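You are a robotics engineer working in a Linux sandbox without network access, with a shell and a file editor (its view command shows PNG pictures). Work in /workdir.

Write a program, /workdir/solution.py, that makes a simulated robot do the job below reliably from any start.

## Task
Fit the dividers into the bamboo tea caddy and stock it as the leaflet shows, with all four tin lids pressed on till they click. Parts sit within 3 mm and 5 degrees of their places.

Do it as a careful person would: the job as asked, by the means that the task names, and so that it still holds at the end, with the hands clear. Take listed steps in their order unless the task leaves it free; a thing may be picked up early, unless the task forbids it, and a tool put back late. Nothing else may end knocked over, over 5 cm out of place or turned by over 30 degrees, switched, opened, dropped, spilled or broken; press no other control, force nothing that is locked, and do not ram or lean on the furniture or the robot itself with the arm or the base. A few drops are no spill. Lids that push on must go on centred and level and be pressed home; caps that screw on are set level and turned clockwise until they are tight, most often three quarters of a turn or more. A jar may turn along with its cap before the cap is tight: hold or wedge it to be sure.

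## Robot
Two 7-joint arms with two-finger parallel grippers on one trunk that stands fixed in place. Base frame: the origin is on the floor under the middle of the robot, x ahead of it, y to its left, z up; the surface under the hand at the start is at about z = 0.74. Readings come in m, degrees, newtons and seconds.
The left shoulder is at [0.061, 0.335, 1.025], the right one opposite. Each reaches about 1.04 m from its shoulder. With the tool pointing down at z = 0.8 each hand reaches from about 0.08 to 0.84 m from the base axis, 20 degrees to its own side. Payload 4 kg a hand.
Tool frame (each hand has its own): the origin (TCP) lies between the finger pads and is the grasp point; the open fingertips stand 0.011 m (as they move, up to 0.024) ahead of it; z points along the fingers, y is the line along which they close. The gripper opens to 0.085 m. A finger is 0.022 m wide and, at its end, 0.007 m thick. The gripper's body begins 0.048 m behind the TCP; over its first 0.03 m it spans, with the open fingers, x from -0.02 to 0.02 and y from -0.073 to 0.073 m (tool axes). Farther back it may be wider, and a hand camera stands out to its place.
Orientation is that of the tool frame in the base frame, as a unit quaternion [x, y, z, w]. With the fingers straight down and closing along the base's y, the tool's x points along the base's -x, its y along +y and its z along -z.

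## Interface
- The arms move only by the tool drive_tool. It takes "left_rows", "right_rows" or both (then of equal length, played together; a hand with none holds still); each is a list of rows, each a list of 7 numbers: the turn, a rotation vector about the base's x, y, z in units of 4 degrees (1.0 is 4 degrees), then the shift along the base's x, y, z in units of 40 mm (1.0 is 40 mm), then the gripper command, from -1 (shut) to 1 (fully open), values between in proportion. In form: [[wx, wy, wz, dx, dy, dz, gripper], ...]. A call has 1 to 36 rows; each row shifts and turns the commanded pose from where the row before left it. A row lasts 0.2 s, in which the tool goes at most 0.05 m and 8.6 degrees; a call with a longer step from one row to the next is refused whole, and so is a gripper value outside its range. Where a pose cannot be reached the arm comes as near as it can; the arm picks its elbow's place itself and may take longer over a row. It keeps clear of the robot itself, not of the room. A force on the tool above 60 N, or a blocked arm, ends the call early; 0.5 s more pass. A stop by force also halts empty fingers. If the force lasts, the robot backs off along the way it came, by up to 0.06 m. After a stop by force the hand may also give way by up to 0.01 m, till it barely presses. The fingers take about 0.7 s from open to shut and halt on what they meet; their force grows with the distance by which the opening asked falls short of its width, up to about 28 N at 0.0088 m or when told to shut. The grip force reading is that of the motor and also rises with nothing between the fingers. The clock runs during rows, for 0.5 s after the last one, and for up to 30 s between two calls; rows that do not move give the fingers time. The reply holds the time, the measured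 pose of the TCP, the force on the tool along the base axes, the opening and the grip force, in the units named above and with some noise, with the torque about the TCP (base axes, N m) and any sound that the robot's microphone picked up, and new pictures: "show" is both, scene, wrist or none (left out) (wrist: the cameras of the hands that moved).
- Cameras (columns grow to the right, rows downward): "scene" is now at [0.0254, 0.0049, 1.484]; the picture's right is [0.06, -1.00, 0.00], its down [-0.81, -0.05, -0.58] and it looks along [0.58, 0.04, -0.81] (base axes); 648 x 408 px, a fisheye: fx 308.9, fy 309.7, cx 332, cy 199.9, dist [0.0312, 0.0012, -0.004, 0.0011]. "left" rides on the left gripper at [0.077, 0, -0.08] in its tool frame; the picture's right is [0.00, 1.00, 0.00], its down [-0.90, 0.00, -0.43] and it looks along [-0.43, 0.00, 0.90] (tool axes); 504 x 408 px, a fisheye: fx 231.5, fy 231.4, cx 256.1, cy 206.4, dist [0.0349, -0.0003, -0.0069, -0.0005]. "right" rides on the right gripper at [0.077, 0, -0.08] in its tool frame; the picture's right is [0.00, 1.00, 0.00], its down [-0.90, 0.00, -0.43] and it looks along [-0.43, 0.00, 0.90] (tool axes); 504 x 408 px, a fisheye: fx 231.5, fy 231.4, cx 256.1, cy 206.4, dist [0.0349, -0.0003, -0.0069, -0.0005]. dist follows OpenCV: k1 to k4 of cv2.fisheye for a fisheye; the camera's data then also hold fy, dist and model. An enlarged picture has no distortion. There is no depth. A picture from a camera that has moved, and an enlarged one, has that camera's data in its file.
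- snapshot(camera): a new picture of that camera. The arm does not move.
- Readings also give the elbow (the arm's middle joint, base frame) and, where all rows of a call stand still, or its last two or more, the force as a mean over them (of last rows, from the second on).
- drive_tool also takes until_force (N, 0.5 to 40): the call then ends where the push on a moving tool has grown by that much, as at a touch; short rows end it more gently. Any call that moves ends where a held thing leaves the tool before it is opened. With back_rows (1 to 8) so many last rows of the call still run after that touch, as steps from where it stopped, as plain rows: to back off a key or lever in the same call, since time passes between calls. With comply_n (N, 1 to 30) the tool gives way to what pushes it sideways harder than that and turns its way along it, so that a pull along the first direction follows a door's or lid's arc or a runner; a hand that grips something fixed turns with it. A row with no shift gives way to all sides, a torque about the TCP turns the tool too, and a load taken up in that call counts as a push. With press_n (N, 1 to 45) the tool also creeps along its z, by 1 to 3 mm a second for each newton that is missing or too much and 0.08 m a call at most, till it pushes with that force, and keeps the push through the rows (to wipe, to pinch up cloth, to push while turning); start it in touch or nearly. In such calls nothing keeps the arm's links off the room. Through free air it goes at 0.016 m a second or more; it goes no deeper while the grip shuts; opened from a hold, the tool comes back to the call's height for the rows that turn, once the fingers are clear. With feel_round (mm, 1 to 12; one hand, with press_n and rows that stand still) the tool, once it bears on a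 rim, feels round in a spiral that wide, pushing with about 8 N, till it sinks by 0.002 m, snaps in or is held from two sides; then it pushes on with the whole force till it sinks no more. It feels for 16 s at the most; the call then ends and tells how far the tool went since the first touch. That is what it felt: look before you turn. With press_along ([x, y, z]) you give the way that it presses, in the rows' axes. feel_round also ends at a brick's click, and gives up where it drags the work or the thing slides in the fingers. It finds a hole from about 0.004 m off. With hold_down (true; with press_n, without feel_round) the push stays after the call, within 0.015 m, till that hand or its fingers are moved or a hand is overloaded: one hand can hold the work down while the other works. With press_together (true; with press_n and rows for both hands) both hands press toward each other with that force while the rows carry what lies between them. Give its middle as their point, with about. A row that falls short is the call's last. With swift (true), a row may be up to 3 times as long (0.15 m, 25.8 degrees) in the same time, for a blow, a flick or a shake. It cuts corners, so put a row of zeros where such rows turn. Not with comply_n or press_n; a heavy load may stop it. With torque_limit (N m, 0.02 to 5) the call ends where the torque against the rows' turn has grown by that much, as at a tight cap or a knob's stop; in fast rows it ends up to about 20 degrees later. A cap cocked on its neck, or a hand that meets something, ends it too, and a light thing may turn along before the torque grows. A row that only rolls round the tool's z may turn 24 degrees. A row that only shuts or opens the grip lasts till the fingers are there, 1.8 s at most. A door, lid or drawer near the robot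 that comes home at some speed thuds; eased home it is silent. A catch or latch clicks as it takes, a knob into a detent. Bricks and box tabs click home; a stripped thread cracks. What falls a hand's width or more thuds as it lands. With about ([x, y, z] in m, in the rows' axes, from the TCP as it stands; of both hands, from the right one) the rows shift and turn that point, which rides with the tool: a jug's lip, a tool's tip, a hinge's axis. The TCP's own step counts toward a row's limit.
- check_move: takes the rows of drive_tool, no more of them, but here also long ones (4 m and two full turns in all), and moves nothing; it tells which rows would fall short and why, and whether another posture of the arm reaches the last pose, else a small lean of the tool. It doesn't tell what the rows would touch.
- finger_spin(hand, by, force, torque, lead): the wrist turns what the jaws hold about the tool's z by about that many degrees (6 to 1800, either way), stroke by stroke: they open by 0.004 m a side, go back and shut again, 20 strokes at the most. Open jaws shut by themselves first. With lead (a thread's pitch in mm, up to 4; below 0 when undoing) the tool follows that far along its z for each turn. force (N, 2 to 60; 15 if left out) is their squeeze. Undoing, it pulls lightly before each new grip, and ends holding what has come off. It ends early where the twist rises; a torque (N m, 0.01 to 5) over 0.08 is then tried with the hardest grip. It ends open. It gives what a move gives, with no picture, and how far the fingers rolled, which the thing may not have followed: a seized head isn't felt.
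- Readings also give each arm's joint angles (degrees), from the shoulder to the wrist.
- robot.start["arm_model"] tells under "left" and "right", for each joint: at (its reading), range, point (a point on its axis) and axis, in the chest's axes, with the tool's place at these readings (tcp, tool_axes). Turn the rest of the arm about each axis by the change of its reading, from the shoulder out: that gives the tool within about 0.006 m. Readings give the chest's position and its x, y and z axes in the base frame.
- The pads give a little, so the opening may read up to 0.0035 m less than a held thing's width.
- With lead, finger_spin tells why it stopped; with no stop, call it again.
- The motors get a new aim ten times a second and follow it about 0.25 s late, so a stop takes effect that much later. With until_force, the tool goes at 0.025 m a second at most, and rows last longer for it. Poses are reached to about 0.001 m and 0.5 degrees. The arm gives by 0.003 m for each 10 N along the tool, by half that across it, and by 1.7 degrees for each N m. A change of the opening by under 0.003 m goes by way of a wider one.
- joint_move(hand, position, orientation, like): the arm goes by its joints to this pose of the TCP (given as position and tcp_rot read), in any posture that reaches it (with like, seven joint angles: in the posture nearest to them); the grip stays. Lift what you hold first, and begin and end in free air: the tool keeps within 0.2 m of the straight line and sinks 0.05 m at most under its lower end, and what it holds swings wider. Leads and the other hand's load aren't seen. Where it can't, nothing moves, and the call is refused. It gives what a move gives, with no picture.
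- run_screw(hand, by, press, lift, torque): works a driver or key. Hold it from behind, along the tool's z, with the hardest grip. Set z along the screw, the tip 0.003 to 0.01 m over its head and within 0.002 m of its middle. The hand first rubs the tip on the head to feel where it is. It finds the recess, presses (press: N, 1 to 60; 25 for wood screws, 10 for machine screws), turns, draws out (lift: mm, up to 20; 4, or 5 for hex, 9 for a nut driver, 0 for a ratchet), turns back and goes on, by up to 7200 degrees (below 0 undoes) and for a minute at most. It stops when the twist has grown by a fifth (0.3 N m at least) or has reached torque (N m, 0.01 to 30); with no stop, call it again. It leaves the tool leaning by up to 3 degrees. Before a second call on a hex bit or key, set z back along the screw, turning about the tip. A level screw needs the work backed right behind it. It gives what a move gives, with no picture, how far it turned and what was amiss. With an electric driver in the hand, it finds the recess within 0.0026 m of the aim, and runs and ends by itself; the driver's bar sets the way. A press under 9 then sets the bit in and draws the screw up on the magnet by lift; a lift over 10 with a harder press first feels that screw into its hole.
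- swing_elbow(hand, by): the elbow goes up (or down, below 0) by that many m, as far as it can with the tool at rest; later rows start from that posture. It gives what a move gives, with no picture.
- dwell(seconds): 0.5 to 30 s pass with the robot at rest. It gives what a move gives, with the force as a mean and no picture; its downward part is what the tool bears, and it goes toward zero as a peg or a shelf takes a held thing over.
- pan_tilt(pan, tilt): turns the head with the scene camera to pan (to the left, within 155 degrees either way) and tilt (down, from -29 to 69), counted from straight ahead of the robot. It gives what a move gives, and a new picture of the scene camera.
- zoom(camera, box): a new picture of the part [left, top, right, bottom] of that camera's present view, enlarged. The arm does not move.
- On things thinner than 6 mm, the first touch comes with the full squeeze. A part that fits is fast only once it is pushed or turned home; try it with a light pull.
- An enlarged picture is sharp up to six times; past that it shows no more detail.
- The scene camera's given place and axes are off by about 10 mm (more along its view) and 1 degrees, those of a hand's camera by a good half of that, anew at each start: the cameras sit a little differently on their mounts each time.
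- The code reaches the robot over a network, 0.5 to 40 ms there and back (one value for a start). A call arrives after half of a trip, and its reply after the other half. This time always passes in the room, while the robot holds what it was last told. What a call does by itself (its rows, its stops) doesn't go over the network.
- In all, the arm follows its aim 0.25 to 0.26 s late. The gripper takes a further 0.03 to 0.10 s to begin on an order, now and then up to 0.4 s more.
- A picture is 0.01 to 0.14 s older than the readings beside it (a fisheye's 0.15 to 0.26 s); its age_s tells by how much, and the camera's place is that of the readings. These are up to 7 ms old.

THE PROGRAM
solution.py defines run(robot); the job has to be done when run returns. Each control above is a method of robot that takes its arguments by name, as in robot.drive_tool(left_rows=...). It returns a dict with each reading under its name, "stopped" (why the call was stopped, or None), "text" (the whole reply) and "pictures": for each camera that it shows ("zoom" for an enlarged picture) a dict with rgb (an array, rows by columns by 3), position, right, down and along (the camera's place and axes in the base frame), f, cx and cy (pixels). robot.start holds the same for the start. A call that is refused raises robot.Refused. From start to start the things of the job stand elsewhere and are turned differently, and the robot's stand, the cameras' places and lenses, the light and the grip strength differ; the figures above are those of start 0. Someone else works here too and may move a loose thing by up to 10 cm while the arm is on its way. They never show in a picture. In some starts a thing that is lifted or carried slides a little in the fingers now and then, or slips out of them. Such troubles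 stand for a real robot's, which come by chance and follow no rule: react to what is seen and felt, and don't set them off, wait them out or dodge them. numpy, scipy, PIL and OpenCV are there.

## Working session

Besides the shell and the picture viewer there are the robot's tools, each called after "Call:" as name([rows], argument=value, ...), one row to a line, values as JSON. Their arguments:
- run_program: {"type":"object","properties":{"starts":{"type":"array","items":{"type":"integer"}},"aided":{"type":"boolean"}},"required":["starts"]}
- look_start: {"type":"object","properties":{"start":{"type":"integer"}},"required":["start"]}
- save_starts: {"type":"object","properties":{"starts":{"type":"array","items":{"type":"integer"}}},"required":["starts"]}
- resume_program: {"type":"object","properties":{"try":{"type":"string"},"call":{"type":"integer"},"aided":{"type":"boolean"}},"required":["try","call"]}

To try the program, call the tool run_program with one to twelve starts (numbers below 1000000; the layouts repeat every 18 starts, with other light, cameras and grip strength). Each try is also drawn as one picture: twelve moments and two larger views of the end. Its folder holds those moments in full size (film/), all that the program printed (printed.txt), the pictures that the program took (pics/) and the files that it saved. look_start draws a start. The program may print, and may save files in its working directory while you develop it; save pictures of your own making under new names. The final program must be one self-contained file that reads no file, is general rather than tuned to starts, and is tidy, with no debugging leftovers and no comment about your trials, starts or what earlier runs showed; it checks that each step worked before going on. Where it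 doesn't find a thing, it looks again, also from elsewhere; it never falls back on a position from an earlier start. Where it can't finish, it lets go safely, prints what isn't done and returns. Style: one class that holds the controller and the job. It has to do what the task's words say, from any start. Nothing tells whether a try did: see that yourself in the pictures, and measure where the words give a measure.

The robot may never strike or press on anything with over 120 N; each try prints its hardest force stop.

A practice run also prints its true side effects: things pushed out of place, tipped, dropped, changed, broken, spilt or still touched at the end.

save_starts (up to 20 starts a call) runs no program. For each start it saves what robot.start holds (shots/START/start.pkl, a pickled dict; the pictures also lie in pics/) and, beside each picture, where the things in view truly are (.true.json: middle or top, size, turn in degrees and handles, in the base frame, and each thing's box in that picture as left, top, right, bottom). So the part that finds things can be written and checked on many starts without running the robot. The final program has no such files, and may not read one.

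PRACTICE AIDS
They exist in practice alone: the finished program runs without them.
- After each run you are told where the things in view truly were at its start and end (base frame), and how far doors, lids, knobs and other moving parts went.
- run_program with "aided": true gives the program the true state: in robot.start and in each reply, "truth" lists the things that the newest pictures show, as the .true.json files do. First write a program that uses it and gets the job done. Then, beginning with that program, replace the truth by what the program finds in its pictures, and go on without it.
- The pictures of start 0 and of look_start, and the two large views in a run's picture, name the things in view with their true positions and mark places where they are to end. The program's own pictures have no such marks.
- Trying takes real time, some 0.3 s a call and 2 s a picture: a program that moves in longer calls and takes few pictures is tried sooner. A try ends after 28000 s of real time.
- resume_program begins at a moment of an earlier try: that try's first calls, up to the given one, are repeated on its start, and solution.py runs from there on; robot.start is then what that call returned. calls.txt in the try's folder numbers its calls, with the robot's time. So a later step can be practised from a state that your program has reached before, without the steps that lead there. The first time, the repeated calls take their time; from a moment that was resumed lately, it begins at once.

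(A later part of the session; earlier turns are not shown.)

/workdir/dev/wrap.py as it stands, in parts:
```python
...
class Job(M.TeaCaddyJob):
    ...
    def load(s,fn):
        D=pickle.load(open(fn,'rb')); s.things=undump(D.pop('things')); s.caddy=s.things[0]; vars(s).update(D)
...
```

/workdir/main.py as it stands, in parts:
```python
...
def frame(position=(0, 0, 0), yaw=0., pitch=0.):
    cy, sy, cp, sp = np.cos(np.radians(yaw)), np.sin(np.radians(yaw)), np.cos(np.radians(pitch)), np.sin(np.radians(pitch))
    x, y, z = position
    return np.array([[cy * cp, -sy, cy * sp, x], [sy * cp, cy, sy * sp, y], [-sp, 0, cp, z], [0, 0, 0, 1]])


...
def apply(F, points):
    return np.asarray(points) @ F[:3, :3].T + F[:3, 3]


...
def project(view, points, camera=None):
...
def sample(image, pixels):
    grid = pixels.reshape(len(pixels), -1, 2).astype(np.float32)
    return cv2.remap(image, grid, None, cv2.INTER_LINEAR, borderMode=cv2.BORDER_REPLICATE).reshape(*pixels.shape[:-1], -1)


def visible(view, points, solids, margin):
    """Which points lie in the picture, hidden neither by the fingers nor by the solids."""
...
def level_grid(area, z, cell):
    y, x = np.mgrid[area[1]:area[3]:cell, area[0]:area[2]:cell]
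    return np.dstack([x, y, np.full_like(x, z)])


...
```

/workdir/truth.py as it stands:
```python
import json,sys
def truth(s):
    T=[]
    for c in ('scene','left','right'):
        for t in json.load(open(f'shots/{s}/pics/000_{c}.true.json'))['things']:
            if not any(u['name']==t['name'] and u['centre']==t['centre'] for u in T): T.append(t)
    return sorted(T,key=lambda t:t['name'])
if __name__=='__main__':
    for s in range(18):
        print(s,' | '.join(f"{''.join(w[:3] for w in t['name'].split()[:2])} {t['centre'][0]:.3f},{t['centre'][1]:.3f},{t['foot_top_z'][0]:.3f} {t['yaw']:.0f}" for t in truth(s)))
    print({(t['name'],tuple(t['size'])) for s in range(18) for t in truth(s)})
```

```bash
cd /workdir && grep -v "  fit" runs/017_start18/dev.txt | tail -32 | head -14 | cut -c1-300; tail -8 runs/017_start18/calls.txt; grep "look.* j \|^==" runs/017_start18/dev.txt | tail -18 | sed 's/land.*j //'; head -20 runs/017_start16/dev.txt; grep -A8 "== long" runs/017_start18/dev.txt | cut -c1-200;  grep -B6 "something" runs/017_start18/dev.txt | cut -c1-160; python3 dev/show.py 017_start16 15,17,19,21,23 1 nowire
```

```text
     #403 t=872.1 drive_tool {} ([0.7629, 0.0648, 0.9744], [0.9, -0.7, -0.6], 0.0552)  {'left hand out of reach, approached as far as the arm can': 'row 10 (row 10: joint 7 at its end (1 is at the shoulder); short by 0.035 m and 8.0 degrees)'}
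  !! Trying again: the left hand fell short.
     #404 t=873.5 drive_tool {} ([0.7622, 0.0651, 0.9812], [-0.4, 0.0, -0.8], 0.0552)  {'left hand out of reach, approached as far as the arm can': 'row 3 (row 3: joint 7 at its end (1 is at the shoulder); short by 0.005 m and 0.0 degrees)'}
    look #406 left land [-1.0 0.2 -1.0 | 0.2 -0.0 0.0] j [ 31  76 -88  23 -64 -79 124]
    held [-0.3 0.0 -1.2 | -0.2 -0.1 -0.0] TRUE-err [-1.4  0.5  0.4] yaw 0.4 tilt 1 caddy TRUE-err [ 0.1  1.6 -0.5] yaw 0.5 tilt 0 
    look #408 left land [-1.0 -0.3 -1.0 | 0.0 0.0 0.0] j [ 30  81 -86  25 -64 -75 120]
    held [-1.5 0.1 -1.2 | -0.3 0.4 -0.1] TRUE-err [-2.3  0.3  0.3] yaw 0.4 tilt 1 caddy TRUE-err [ 0.1  1.6 -0.5] yaw 0.5 tilt 0 
     #411 t=887.1 drive_tool {'until_force': 4} ([0.8018, -0.1167, 0.8524], [0.2, -0.1, 0.6], 0.0552) stopped in row 11 (left hand): touch 
  !! Stopped: it found no way there; nothing moved. Not done: red packet, green packet, yellow packet, purple packet, stirrer pot, the last check
Traceback (most recent call last):
  File "/workdir/dev/wrap.py", line 102, in go
    j.run()
    ~~~~~^^
  File "/workdir/main.py", line 1189, in run
410 884.3 s drive_tool
411 887.1 s drive_tool
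412 888.8 s drive_tool
413 890.5 s drive_tool
414 892.5 s drive_tool
415 900.2 s drive_tool
416 902.2 s drive_tool
417 904.1 s drive_tool
    look #349 right [ 38  55 -15  43  13  73  -5]
    look #350 left [-90  44 -61 134 -45  25 130]
    look #352 right [ 38  58 -14  48  14  66  -5]
    look #353 left [-90  44 -61 134 -45  25 130]
    look #365 right [ 38  56 -14  45  13  71  -5]
== lid #365 t=786.0 real 1288 cpu 128
    look #368 right [ 4 62 -5 30  6 79 -7]
    look #370 right [ 3 66 -4 42  6 62 -7]
    look #377 right [ 31  48 -15  59  12  65  -2]
    look #378 left [-65  12 -42 136 -63  40 126]
    look #380 right [ 31  50 -14  66  13  55  -3]
    look #381 left [-65  12 -42 136 -63  40 126]
    look #393 right [ 31  48 -14  61  12  62  -2]
== red packet #393 t=843.8 real 1366 cpu 129
    look #396 left [  40   69    0   26 -150  -57  129]
    look #398 left [  40   70    0   27 -149  -55  127]
    look #406 left [ 31  76 -88  23 -64 -79 124]
    look #408 left [ 30  81 -86  25 -64 -75 120]
      search caddy 0.82 [584.0 -8.0 740.0 | 86.2 0.0 0.0] []
  !! Trying again: the left camera does not see the caddy in one place.
      search caddy 0.82 [584.0 -8.0 740.0 | 86.2 0.0 0.0] []
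  !! Trying again: the left camera does not see the caddy in one place.
      search caddy 0.82 [584.0 -8.0 740.0 | 86.2 0.0 0.0] []
  !! Trying again: the left camera does not see the caddy in one place.
  !! Stopped: 3 tries failed. Not done: long divider, short divider, short divider, short divider, black tin, blue tin, orange tin, pink tin, lid, lid, lid, lid, red packet, green packet, yellow packet, purple packet, stirrer pot, the last check
END t=167.6 real 186 cpu 15
== long divider #46 t=108.2 real 750 cpu 113
    look #47 scene 
  pick yellow packet left cost 0.2 room 0.02 from [ 0.549  0.683  0.847 77.459  0.   ] (0.0) to [ 0.424  0.26   0.847 -1.485  0.   ] (0.0) ASIDE
    look #49 left land [0.5 0.0 0.6 | -0.1 -0.4 0.2] j [-35  46   1  62   0  72 -41]
      search long divider 0.74 [702.6 769.7 741.8 | 179.7 0.0 0.0] [0.69, 0.68, 0.66, 0.65]
      fit long divider q=0.30 n=313 d=[-3.6 -2.5 -1.1 | 0.9 0.0 0.0]
      search short divider 0.79 [593.4 548.1 741.8 | 6.1 0.0 0.0] [0.69, 0.68, 0.68, 0.67]
      fit short divider q=0.64 n=91 d=[-3.4 -1.1 2.0 | -6.7 0.0 0.0]
  !! Trying again: something has been moved.
  pick yellow packet left cost 0.2 room 0.02 from [ 0.549  0.683  0.847 77.459  0.   ] (0.0) to [ 0.424  0.26   0.847 -1.485  0.   ] (0.0) ASIDE
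    look #49 left land [0.5 0.0 0.6 | -0.1 -0.4 0.2] j [-35  46   1  62   0  72 -41]
      search long divider 0.74 [702.6 769.7 741.8 | 179.7 0.0 0.0] [0.69, 0.68, 0.66, 0.65]
      fit long divider q=0.30 n=313 d=[-3.6 -2.5 -1.1 | 0.9 0.0 0.0]
      search short divider 0.79 [593.4 548.1 741.8 | 6.1 0.0 0.0] [0.69, 0.68, 0.68, 0.67]
      fit short divider q=0.64 n=91 d=[-3.4 -1.1 2.0 | -6.7 0.0 0.0]
  !! Trying again: something has been moved.
--
== short divider #95 t=211.4 real 834 cpu 118
  pick short divider left cost 0.2 room 0.02 from [ 0.557  0.471  0.791 -1.818  0.   ] (0.2) to [ 0.596  0.253  0.794 -1.242  0.   ] (0.0) 
    look #98 left land [0.6 0.4 0.4 | -0.2 -0.5 -0.1] j [-23  35 -12  84   8  61  12]
      search short divider 0.95 [580.1 545.7 741.8 | 177.0 0.0 0.0] [0.91, 0.7, 0.69, 0.65]
      fit short divider q=0.79 n=215 d=[-2.8 -1.0 0.1 | 1.7 0.0 0.0]
      fit short divider q=0.51 n=215 d=[2.5 -2.2 -3.6 | -4.2 0.0 0.0]
  !! Trying again: something has been moved.
```

View /workdir/tmp/a.png

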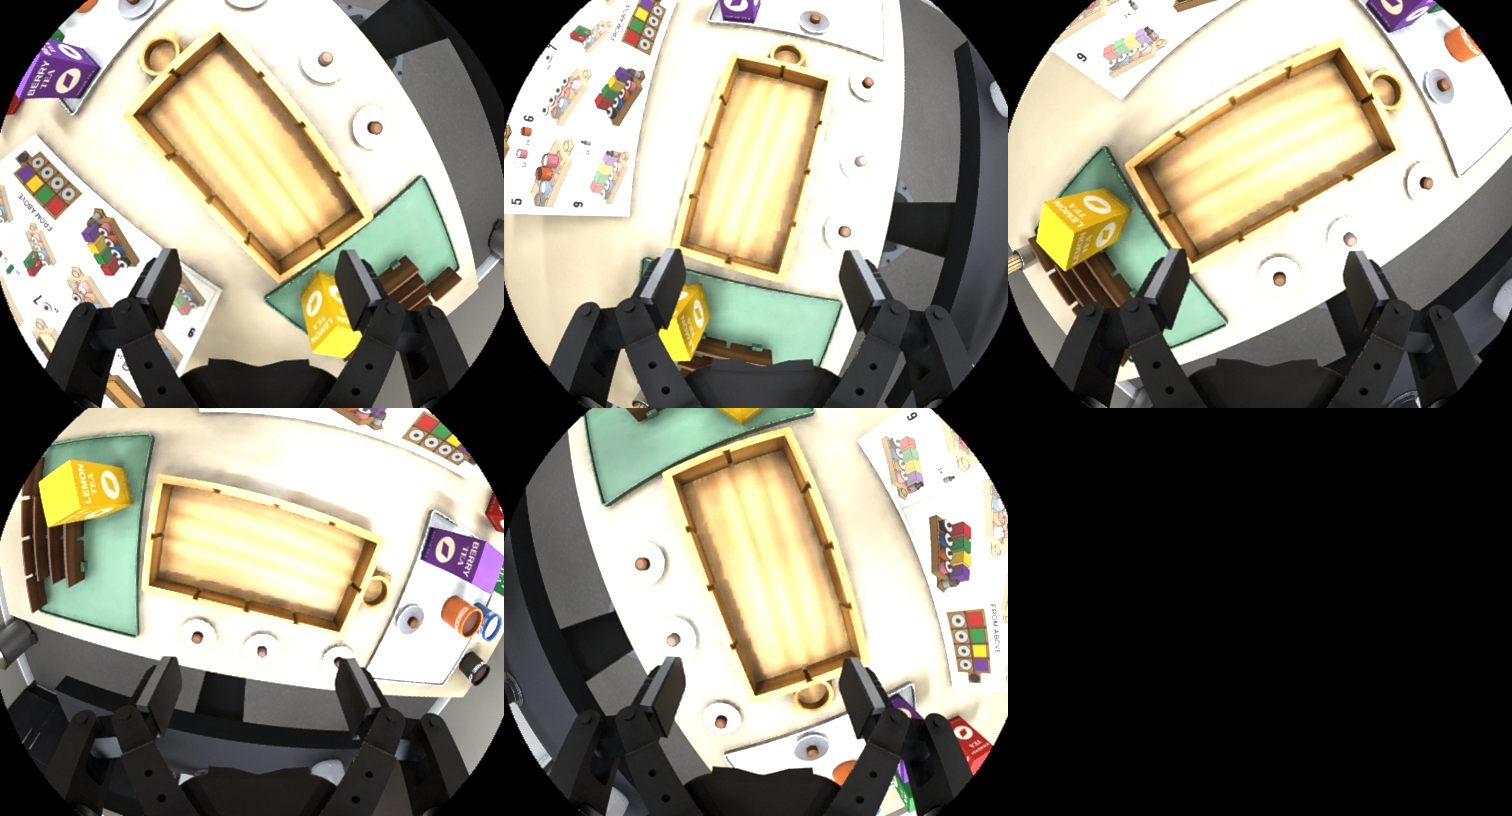

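Call:
save_starts(starts=[100,101,102,103,104,105,106,107,108,109,110,111,112,113,114,115,116,117,118,119])

```text
shots/100: start.pkl, pics/000_scene.true.json, pics/000_right.true.json, pics/000_left.true.json
shots/101: start.pkl, pics/000_scene.true.json, pics/000_right.true.json, pics/000_left.true.json
shots/102: start.pkl, pics/000_scene.true.json, pics/000_right.true.json, pics/000_left.true.json
shots/103: start.pkl, pics/000_scene.true.json, pics/000_right.true.json, pics/000_left.true.json
shots/104: start.pkl, pics/000_scene.true.json, pics/000_right.true.json, pics/000_left.true.json
shots/105: start.pkl, pics/000_scene.true.json, pics/000_right.true.json, pics/000_left.true.json
shots/106: start.pkl, pics/000_scene.true.json, pics/000_right.true.json, pics/000_left.true.json
shots/107: start.pkl, pics/000_scene.true.json, pics/000_right.true.json, pics/000_left.true.json
shots/108: start.pkl, pics/000_scene.true.json, pics/000_right.true.json, pics/000_left.true.json
shots/109: start.pkl, pics/000_scene.true.json, pics/000_right.true.json, pics/000_left.true.json
shots/110: start.pkl, pics/000_scene.true.json, pics/000_right.true.json, pics/000_left.true.json
shots/111: start.pkl, pics/000_scene.true.json, pics/000_right.true.json, pics/000_left.true.json
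shots/112: start.pkl, pics/000_scene.true.json, pics/000_right.true.json, pics/000_left.true.json
shots/113: start.pkl, pics/000_scene.true.json, pics/000_right.true.json, pics/000_left.true.json
shots/114: start.pkl, pics/000_scene.true.json, pics/000_right.true.json, pics/000_left.true.json
shots/115: start.pkl, pics/000_scene.true.json, pics/000_right.true.json, pics/000_left.true.json
shots/116: start.pkl, pics/000_scene.true.json, pics/000_right.true.json, pics/000_left.true.json
shots/117: start.pkl, pics/000_scene.true.json, pics/000_right.true.json, pics/000_left.true.json
shots/118: start.pkl, pics/000_scene.true.json, pics/000_right.true.json, pics/000_left.true.json
shots/119: start.pkl, pics/000_scene.true.json, pics/000_right.true.json, pics/000_left.true.json
```

Call:
save_starts(starts=[120,121,122,123,124,125,126,127,128,129,130,131,132,133,134,135,136,137,138,139])

```text
shots/120: start.pkl, pics/000_scene.true.json, pics/000_right.true.json, pics/000_left.true.json
shots/121: start.pkl, pics/000_scene.true.json, pics/000_right.true.json, pics/000_left.true.json
shots/122: start.pkl, pics/000_scene.true.json, pics/000_right.true.json, pics/000_left.true.json
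shots/123: start.pkl, pics/000_scene.true.json, pics/000_right.true.json, pics/000_left.true.json
shots/124: start.pkl, pics/000_scene.true.json, pics/000_right.true.json, pics/000_left.true.json
shots/125: start.pkl, pics/000_scene.true.json, pics/000_right.true.json, pics/000_left.true.json
shots/126: start.pkl, pics/000_scene.true.json, pics/000_right.true.json, pics/000_left.true.json
shots/127: start.pkl, pics/000_scene.true.json, pics/000_right.true.json, pics/000_left.true.json
shots/128: start.pkl, pics/000_scene.true.json, pics/000_right.true.json, pics/000_left.true.json
shots/129: start.pkl, pics/000_scene.true.json, pics/000_right.true.json, pics/000_left.true.json
shots/130: start.pkl, pics/000_scene.true.json, pics/000_right.true.json, pics/000_left.true.json
shots/131: start.pkl, pics/000_scene.true.json, pics/000_right.true.json, pics/000_left.true.json
shots/132: start.pkl, pics/000_scene.true.json, pics/000_right.true.json, pics/000_left.true.json
shots/133: start.pkl, pics/000_scene.true.json, pics/000_right.true.json, pics/000_left.true.json
shots/134: start.pkl, pics/000_scene.true.json, pics/000_right.true.json, pics/000_left.true.json
shots/135: start.pkl, pics/000_scene.true.json, pics/000_right.true.json, pics/000_left.true.json
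shots/136: start.pkl, pics/000_scene.true.json, pics/000_right.true.json, pics/000_left.true.json
shots/137: start.pkl, pics/000_scene.true.json, pics/000_right.true.json, pics/000_left.true.json
shots/138: start.pkl, pics/000_scene.true.json, pics/000_right.true.json, pics/000_left.true.json
shots/139: start.pkl, pics/000_scene.true.json, pics/000_right.true.json, pics/000_left.true.json
```

```bash
cd /workdir && ls shots | tr '\n' ' '; python3 - <<'E'
import pickle,cv2,numpy as np
S=list(range(18))+list(range(100,140))
ims=[]
for s in S:
    p=pickle.load(open(f'shots/{s}/start.pkl','rb'))['pictures']
    a=cv2.resize(np.asarray(p['scene']['rgb'],'u1')[40:330,100:560],(190,120),interpolation=cv2.INTER_AREA)
    b=[cv2.resize(np.asarray(p[c]['rgb'],'u1')[0:330,50:454],(95,78),interpolation=cv2.INTER_AREA) for c in('left','right')]
    im=np.ascontiguousarray(np.vstack([a,np.hstack(b)])); cv2.putText(im,str(s),(2,14),0,.5,(0,255,255),1); ims.append(im)
ims+=[ims[0]*0]*2
cv2.imwrite('tmp/a.png',np.vstack([np.hstack(ims[i:i+10]) for i in range(0,60,10)])[...,::-1])
E
```

```text
0 1 10 100 101 102 103 104 105 106 107 108 109 11 110 111 112 113 114 115 116 117 118 119 12 120 121 122 123 124 125 126 127 128 129 13 130 131 132 133 134 135 136 137 138 139 14 15 16 17 2 3 4 5 6 7 8 9 
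```

View /workdir/tmp/a.png

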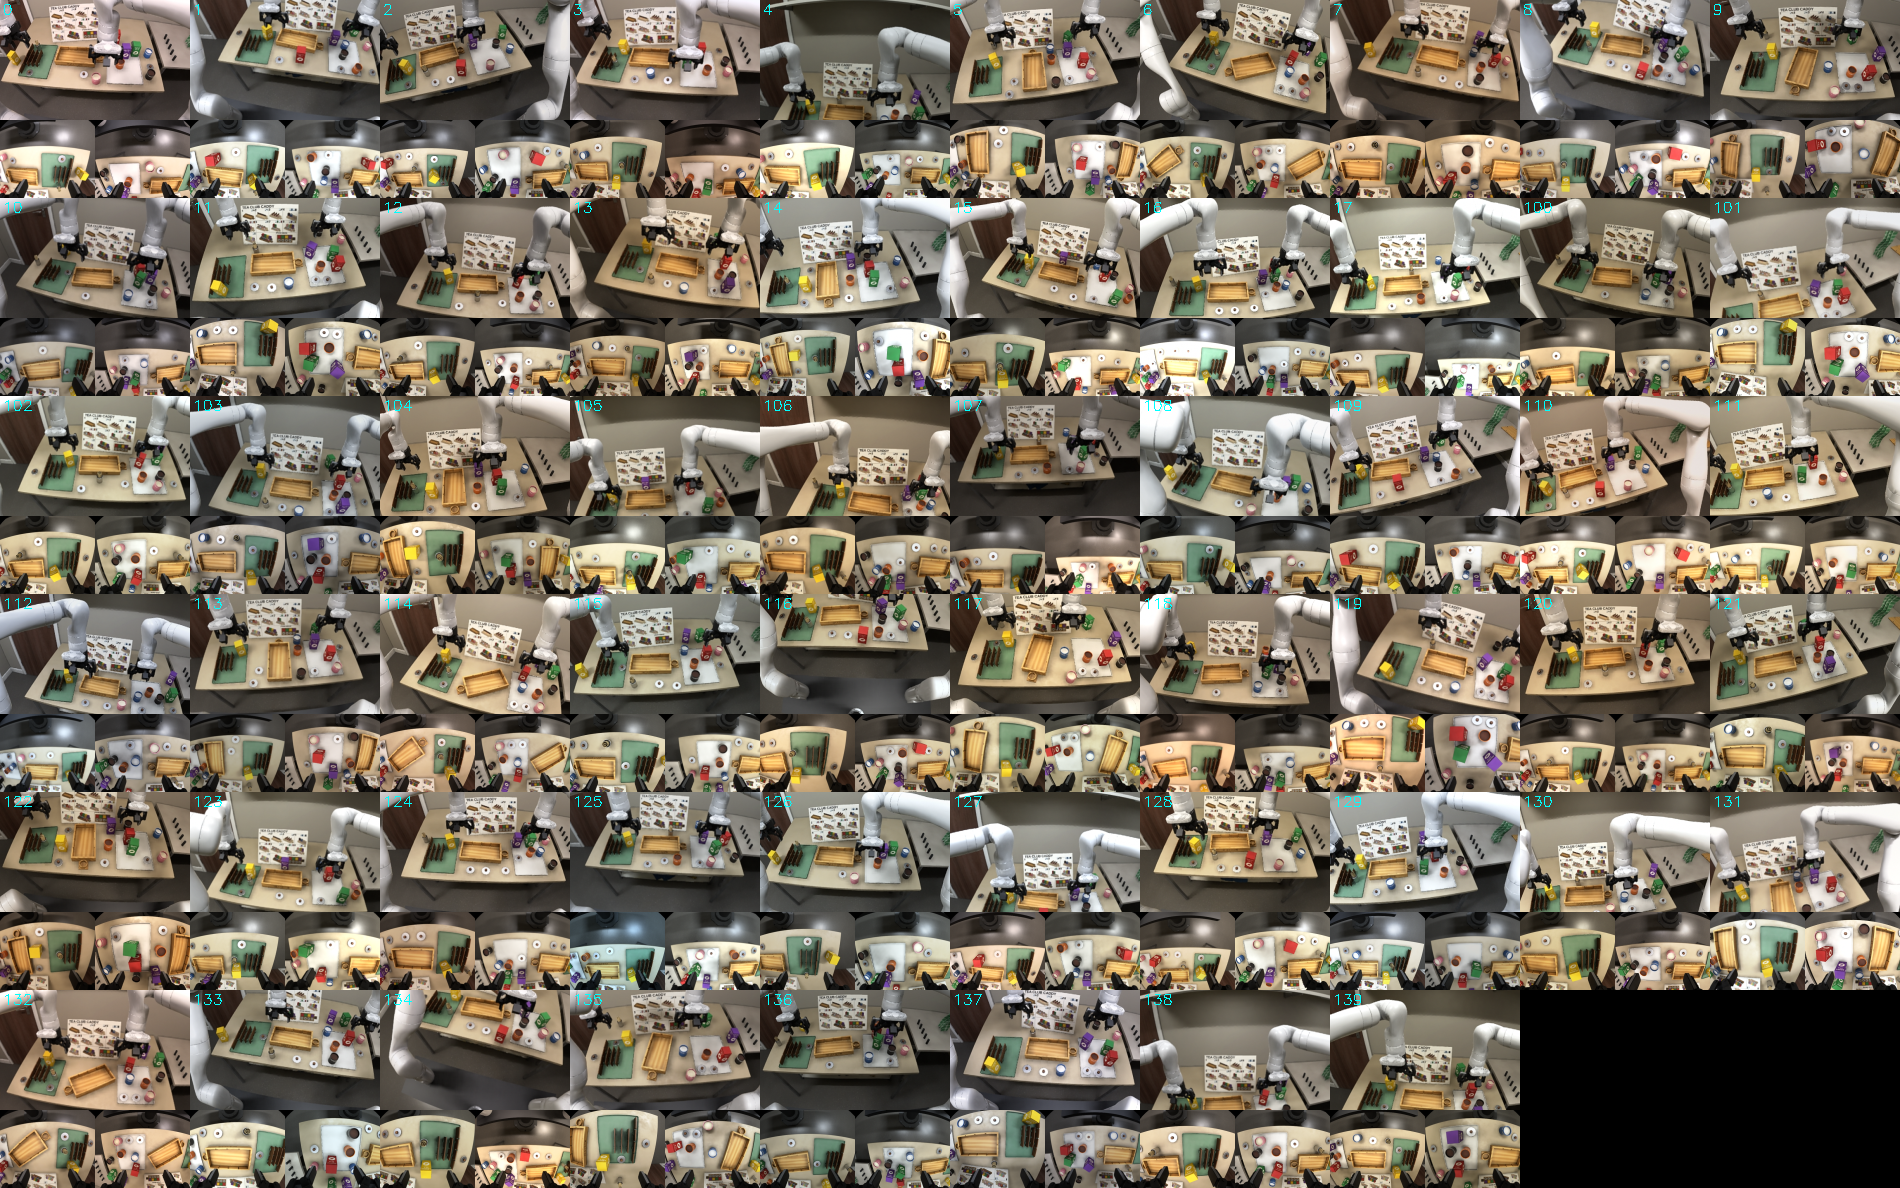

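```bash
cd /workdir; cat > dev/twb.py <<'E'
import sys,pickle,json; sys.path.insert(0,'/workdir')
from main import *
import truth
def mk(p):
    given = frame(p['position']); given[:3, :3] = np.c_[p['right'], p['down'], p['along']]
    return NS(rgb=np.asarray(p['rgb'], np.float32), F=given, fingers=[], f=np.array([p['f'], p['fy']]), c=np.array([p['cx'], p['cy']]), dist=p['dist'])
def cast(rgb,lo=15,hi=110):
    px=rgb[::2,::2].reshape(-1,3); v=px.max(1); px=px[(px.min(1)>lo)&(v<hi)]
    return np.median(np.log(px/px[:,1:2]),0)
if __name__=='__main__':
  R=[]
  for s in list(range(18))+list(range(100,140)):
    P=pickle.load(open(f'shots/{s}/start.pkl','rb'))['pictures']; T=truth.truth(s)
    c=[u for u in T if 'caddy' in u['name']][0]; C=frame([*c['centre'][:2],.748],c['yaw'])@frame([-.0285,0,0])
    pts=apply(C,level_grid((-.09,-.03,.09,.03),0,.005).reshape(-1,3))
    for cam in ('left','right','scene'):
        v=mk(P[cam]); ok=visible(v,pts,[],0)
        if ok.mean()<.8: continue
        b=np.median(sample(v.rgb,project(v,pts[ok])),0)
        if b[0]<b[2]*1.25: continue
        f=v.rgb[-60:,150:350] 
        R.append([s,cam!='scene',*b,*cast(v.rgb)[[0,2]],*cast(f,4,110)[[0,2]],*np.percentile(v.rgb[...,1],[75,90])])
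  R=np.array(R); np.set_printoptions(precision=3,suppress=True,linewidth=200)
  for hand in (1,0):
    Q=R[(R[:,1]==hand)&(R[:,2]<245)]; L=np.log(Q[:,[2,4]]/Q[:,3:4]); print(len(Q),'bamboo chroma',L.mean(0),L.std(0))
    for k in (5,7): 
        print(' est mean',Q[:,k:k+2].mean(0),'std',Q[:,k:k+2].std(0),'resid',(L-Q[:,k:k+2]).std(0),'corr',[np.corrcoef(L[:,i],Q[:,k+i])[0,1].round(2) for i in (0,1)])
    g=np.log(Q[:,3]); print(' bright',np.percentile(Q[:,3],[0,10,50,90,100]),g.std(),[(g-np.log(Q[:,k])).std() for k in(9,10)],Q[:,9:11].mean(0))
E
python3 dev/twb.py
```

```text
91 bamboo chroma [ 0.243 -0.545] [0.054 0.067]
 est mean [ 0.059 -0.103] std [0.057 0.061] resid [0.033 0.04 ] corr [np.float64(0.82), np.float64(0.8)]
 est mean [ 0.095 -0.181] std [0.102 0.094] resid [0.069 0.06 ] corr [np.float64(0.78), np.float64(0.77)]
 bright [126.479 149.84  176.781 191.46  207.693] 0.11166745758599587 [np.float64(0.07726212718311887), np.float64(0.08432350035584382)] [158.088 197.319]
57 bamboo chroma [ 0.267 -0.556] [0.04  0.058]
 est mean [ 0.073 -0.126] std [0.048 0.064] resid [0.036 0.043] corr [np.float64(0.67), np.float64(0.76)]
 est mean [ 0.037 -0.046] std [0.054 0.085] resid [0.046 0.069] corr [np.float64(0.56), np.float64(0.59)]
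 bright [109.645 135.371 163.234 185.264 193.222] 0.12435369620878857 [np.float64(0.10295647032894409), np.float64(0.10895768871557858)] [149.811 203.539]
```

```bash
cd /workdir && cat > dev/t1.py <<'E'
import sys,glob; sys.path.insert(0,'/workdir/dev')
from show import *
from twb import cast
for run in ('017_start16','017_start9','016_start17','016_start0'):
    fs=sorted(glob.glob(f'/workdir/runs/{run}/view*.pkl'))
    for cam in ('left','right'):
        V=[v for v in (load(run,int(f[-8:-4]))[0] for f in fs[:60]) if v.camera==cam][:24]
        if not V: continue
        print(run,cam,'p85',[int(np.percentile(v.rgb[...,1],85)) for v in V]); print('   fingers',[int(np.mean(v.rgb[-40:,200:300,1])) for v in V]); print('   cast',[int(100*(cast(v.rgb)[0]-cast(v.rgb)[2])) for v in V])
E
python3 dev/t1.py
```

```text
017_start16 left p85 [245, 231, 255, 255, 255, 255, 255, 255, 255, 245, 252, 255, 255, 255, 255, 255, 255, 255, 252, 253, 255, 254, 255, 255]
   fingers [30, 16, 27, 44, 25, 54, 34, 26, 28, 31, 19, 24, 44, 26, 55, 34, 25, 31, 32, 19, 25, 40, 24, 53]
   cast [3, 6, 3, 0, 3, -5, 2, 4, 1, 3, 6, 3, 0, 4, -5, 2, 4, 0, 3, 6, 3, 1, 3, -5]
017_start9 left p85 [158, 158, 173, 181, 176, 176, 177, 172, 180, 167, 167, 170, 168, 159, 171, 165, 164, 149, 163, 168, 161, 188, 167, 178]
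   fingers [27, 46, 47, 23, 37, 29, 21, 31, 48, 16, 9, 14, 14, 14, 19, 9, 25, 19, 22, 20, 8, 27, 18, 26]
   cast [18, 27, 28, 16, 27, 13, 20, 18, 17, 19, 19, 25, 43, 28, 19, 12, 34, 45, 36, 19, 7, 21, 52, 27]
017_start9 right p85 [141, 132, 161, 156, 171, 172, 161, 158, 158, 180, 175, 174, 173, 188, 184, 176, 164, 153, 139, 183, 174, 195, 176]
   fingers [20, 19, 26, 20, 26, 16, 22, 29, 26, 73, 69, 29, 30, 39, 70, 59, 65, 18, 12, 30, 22, 32, 66]
   cast [13, 21, 29, 12, 17, 16, 20, 15, 17, 7, 7, 10, 9, 12, 8, 9, 10, 13, 15, 24, 30, 26, 9]
016_start17 left p85 [159, 188, 198, 184, 189, 201, 197, 196, 187, 172, 165, 173, 170, 181, 177, 168, 202, 169, 187, 162, 142, 182, 165, 171]
   fingers [30, 68, 49, 30, 137, 107, 58, 50, 145, 19, 15, 42, 46, 84, 25, 18, 28, 25, 23, 29, 17, 26, 20, 22]
   cast [16, 18, 17, 14, 18, 16, 16, 17, 19, 18, 16, 20, 48, 24, 17, 8, 23, 45, 27, 18, 3, 24, 54, 28]
016_start17 right p85 [206, 198, 199, 195, 198, 202, 204, 194, 211, 192, 200, 208, 209, 229, 215, 213, 214, 182, 193, 209, 203, 224, 177, 177]
   fingers [32, 19, 21, 28, 16, 20, 25, 13, 16, 27, 30, 57, 58, 63, 59, 52, 57, 16, 17, 16, 16, 19, 17, 17]
   cast [3, 3, 3, 2, 5, 5, 4, 5, 5, 3, 2, 2, 1, 0, 0, 1, 0, 5, 5, 6, 10, 8, 4, 4]
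016_start0 left p85 [196, 195, 205, 205, 214, 221, 227, 208, 201, 184, 197, 190, 199, 197, 183, 177, 186, 198, 167, 174, 164, 182, 170, 176]
   fingers [45, 89, 99, 30, 82, 90, 81, 33, 83, 79, 84, 88, 72, 38, 12, 12, 13, 35, 17, 51, 12, 15, 13, 13]
   cast [12, 19, 19, 10, 14, 11, 14, 17, 16, 12, 12, 12, 13, 12, 18, 17, 11, 18, 48, 24, 19, 18, 18, 2]
016_start0 right p85 [179, 162, 206, 191, 197, 222, 204, 186, 193, 205, 189, 226, 205, 217, 203]
   fingers [42, 61, 107, 40, 54, 43, 90, 58, 62, 44, 40, 138, 127, 86, 83]
   cast [15, 21, 20, 15, 17, 20, 16, 16, 16, 15, 15, 14, 15, 14, 14]
```

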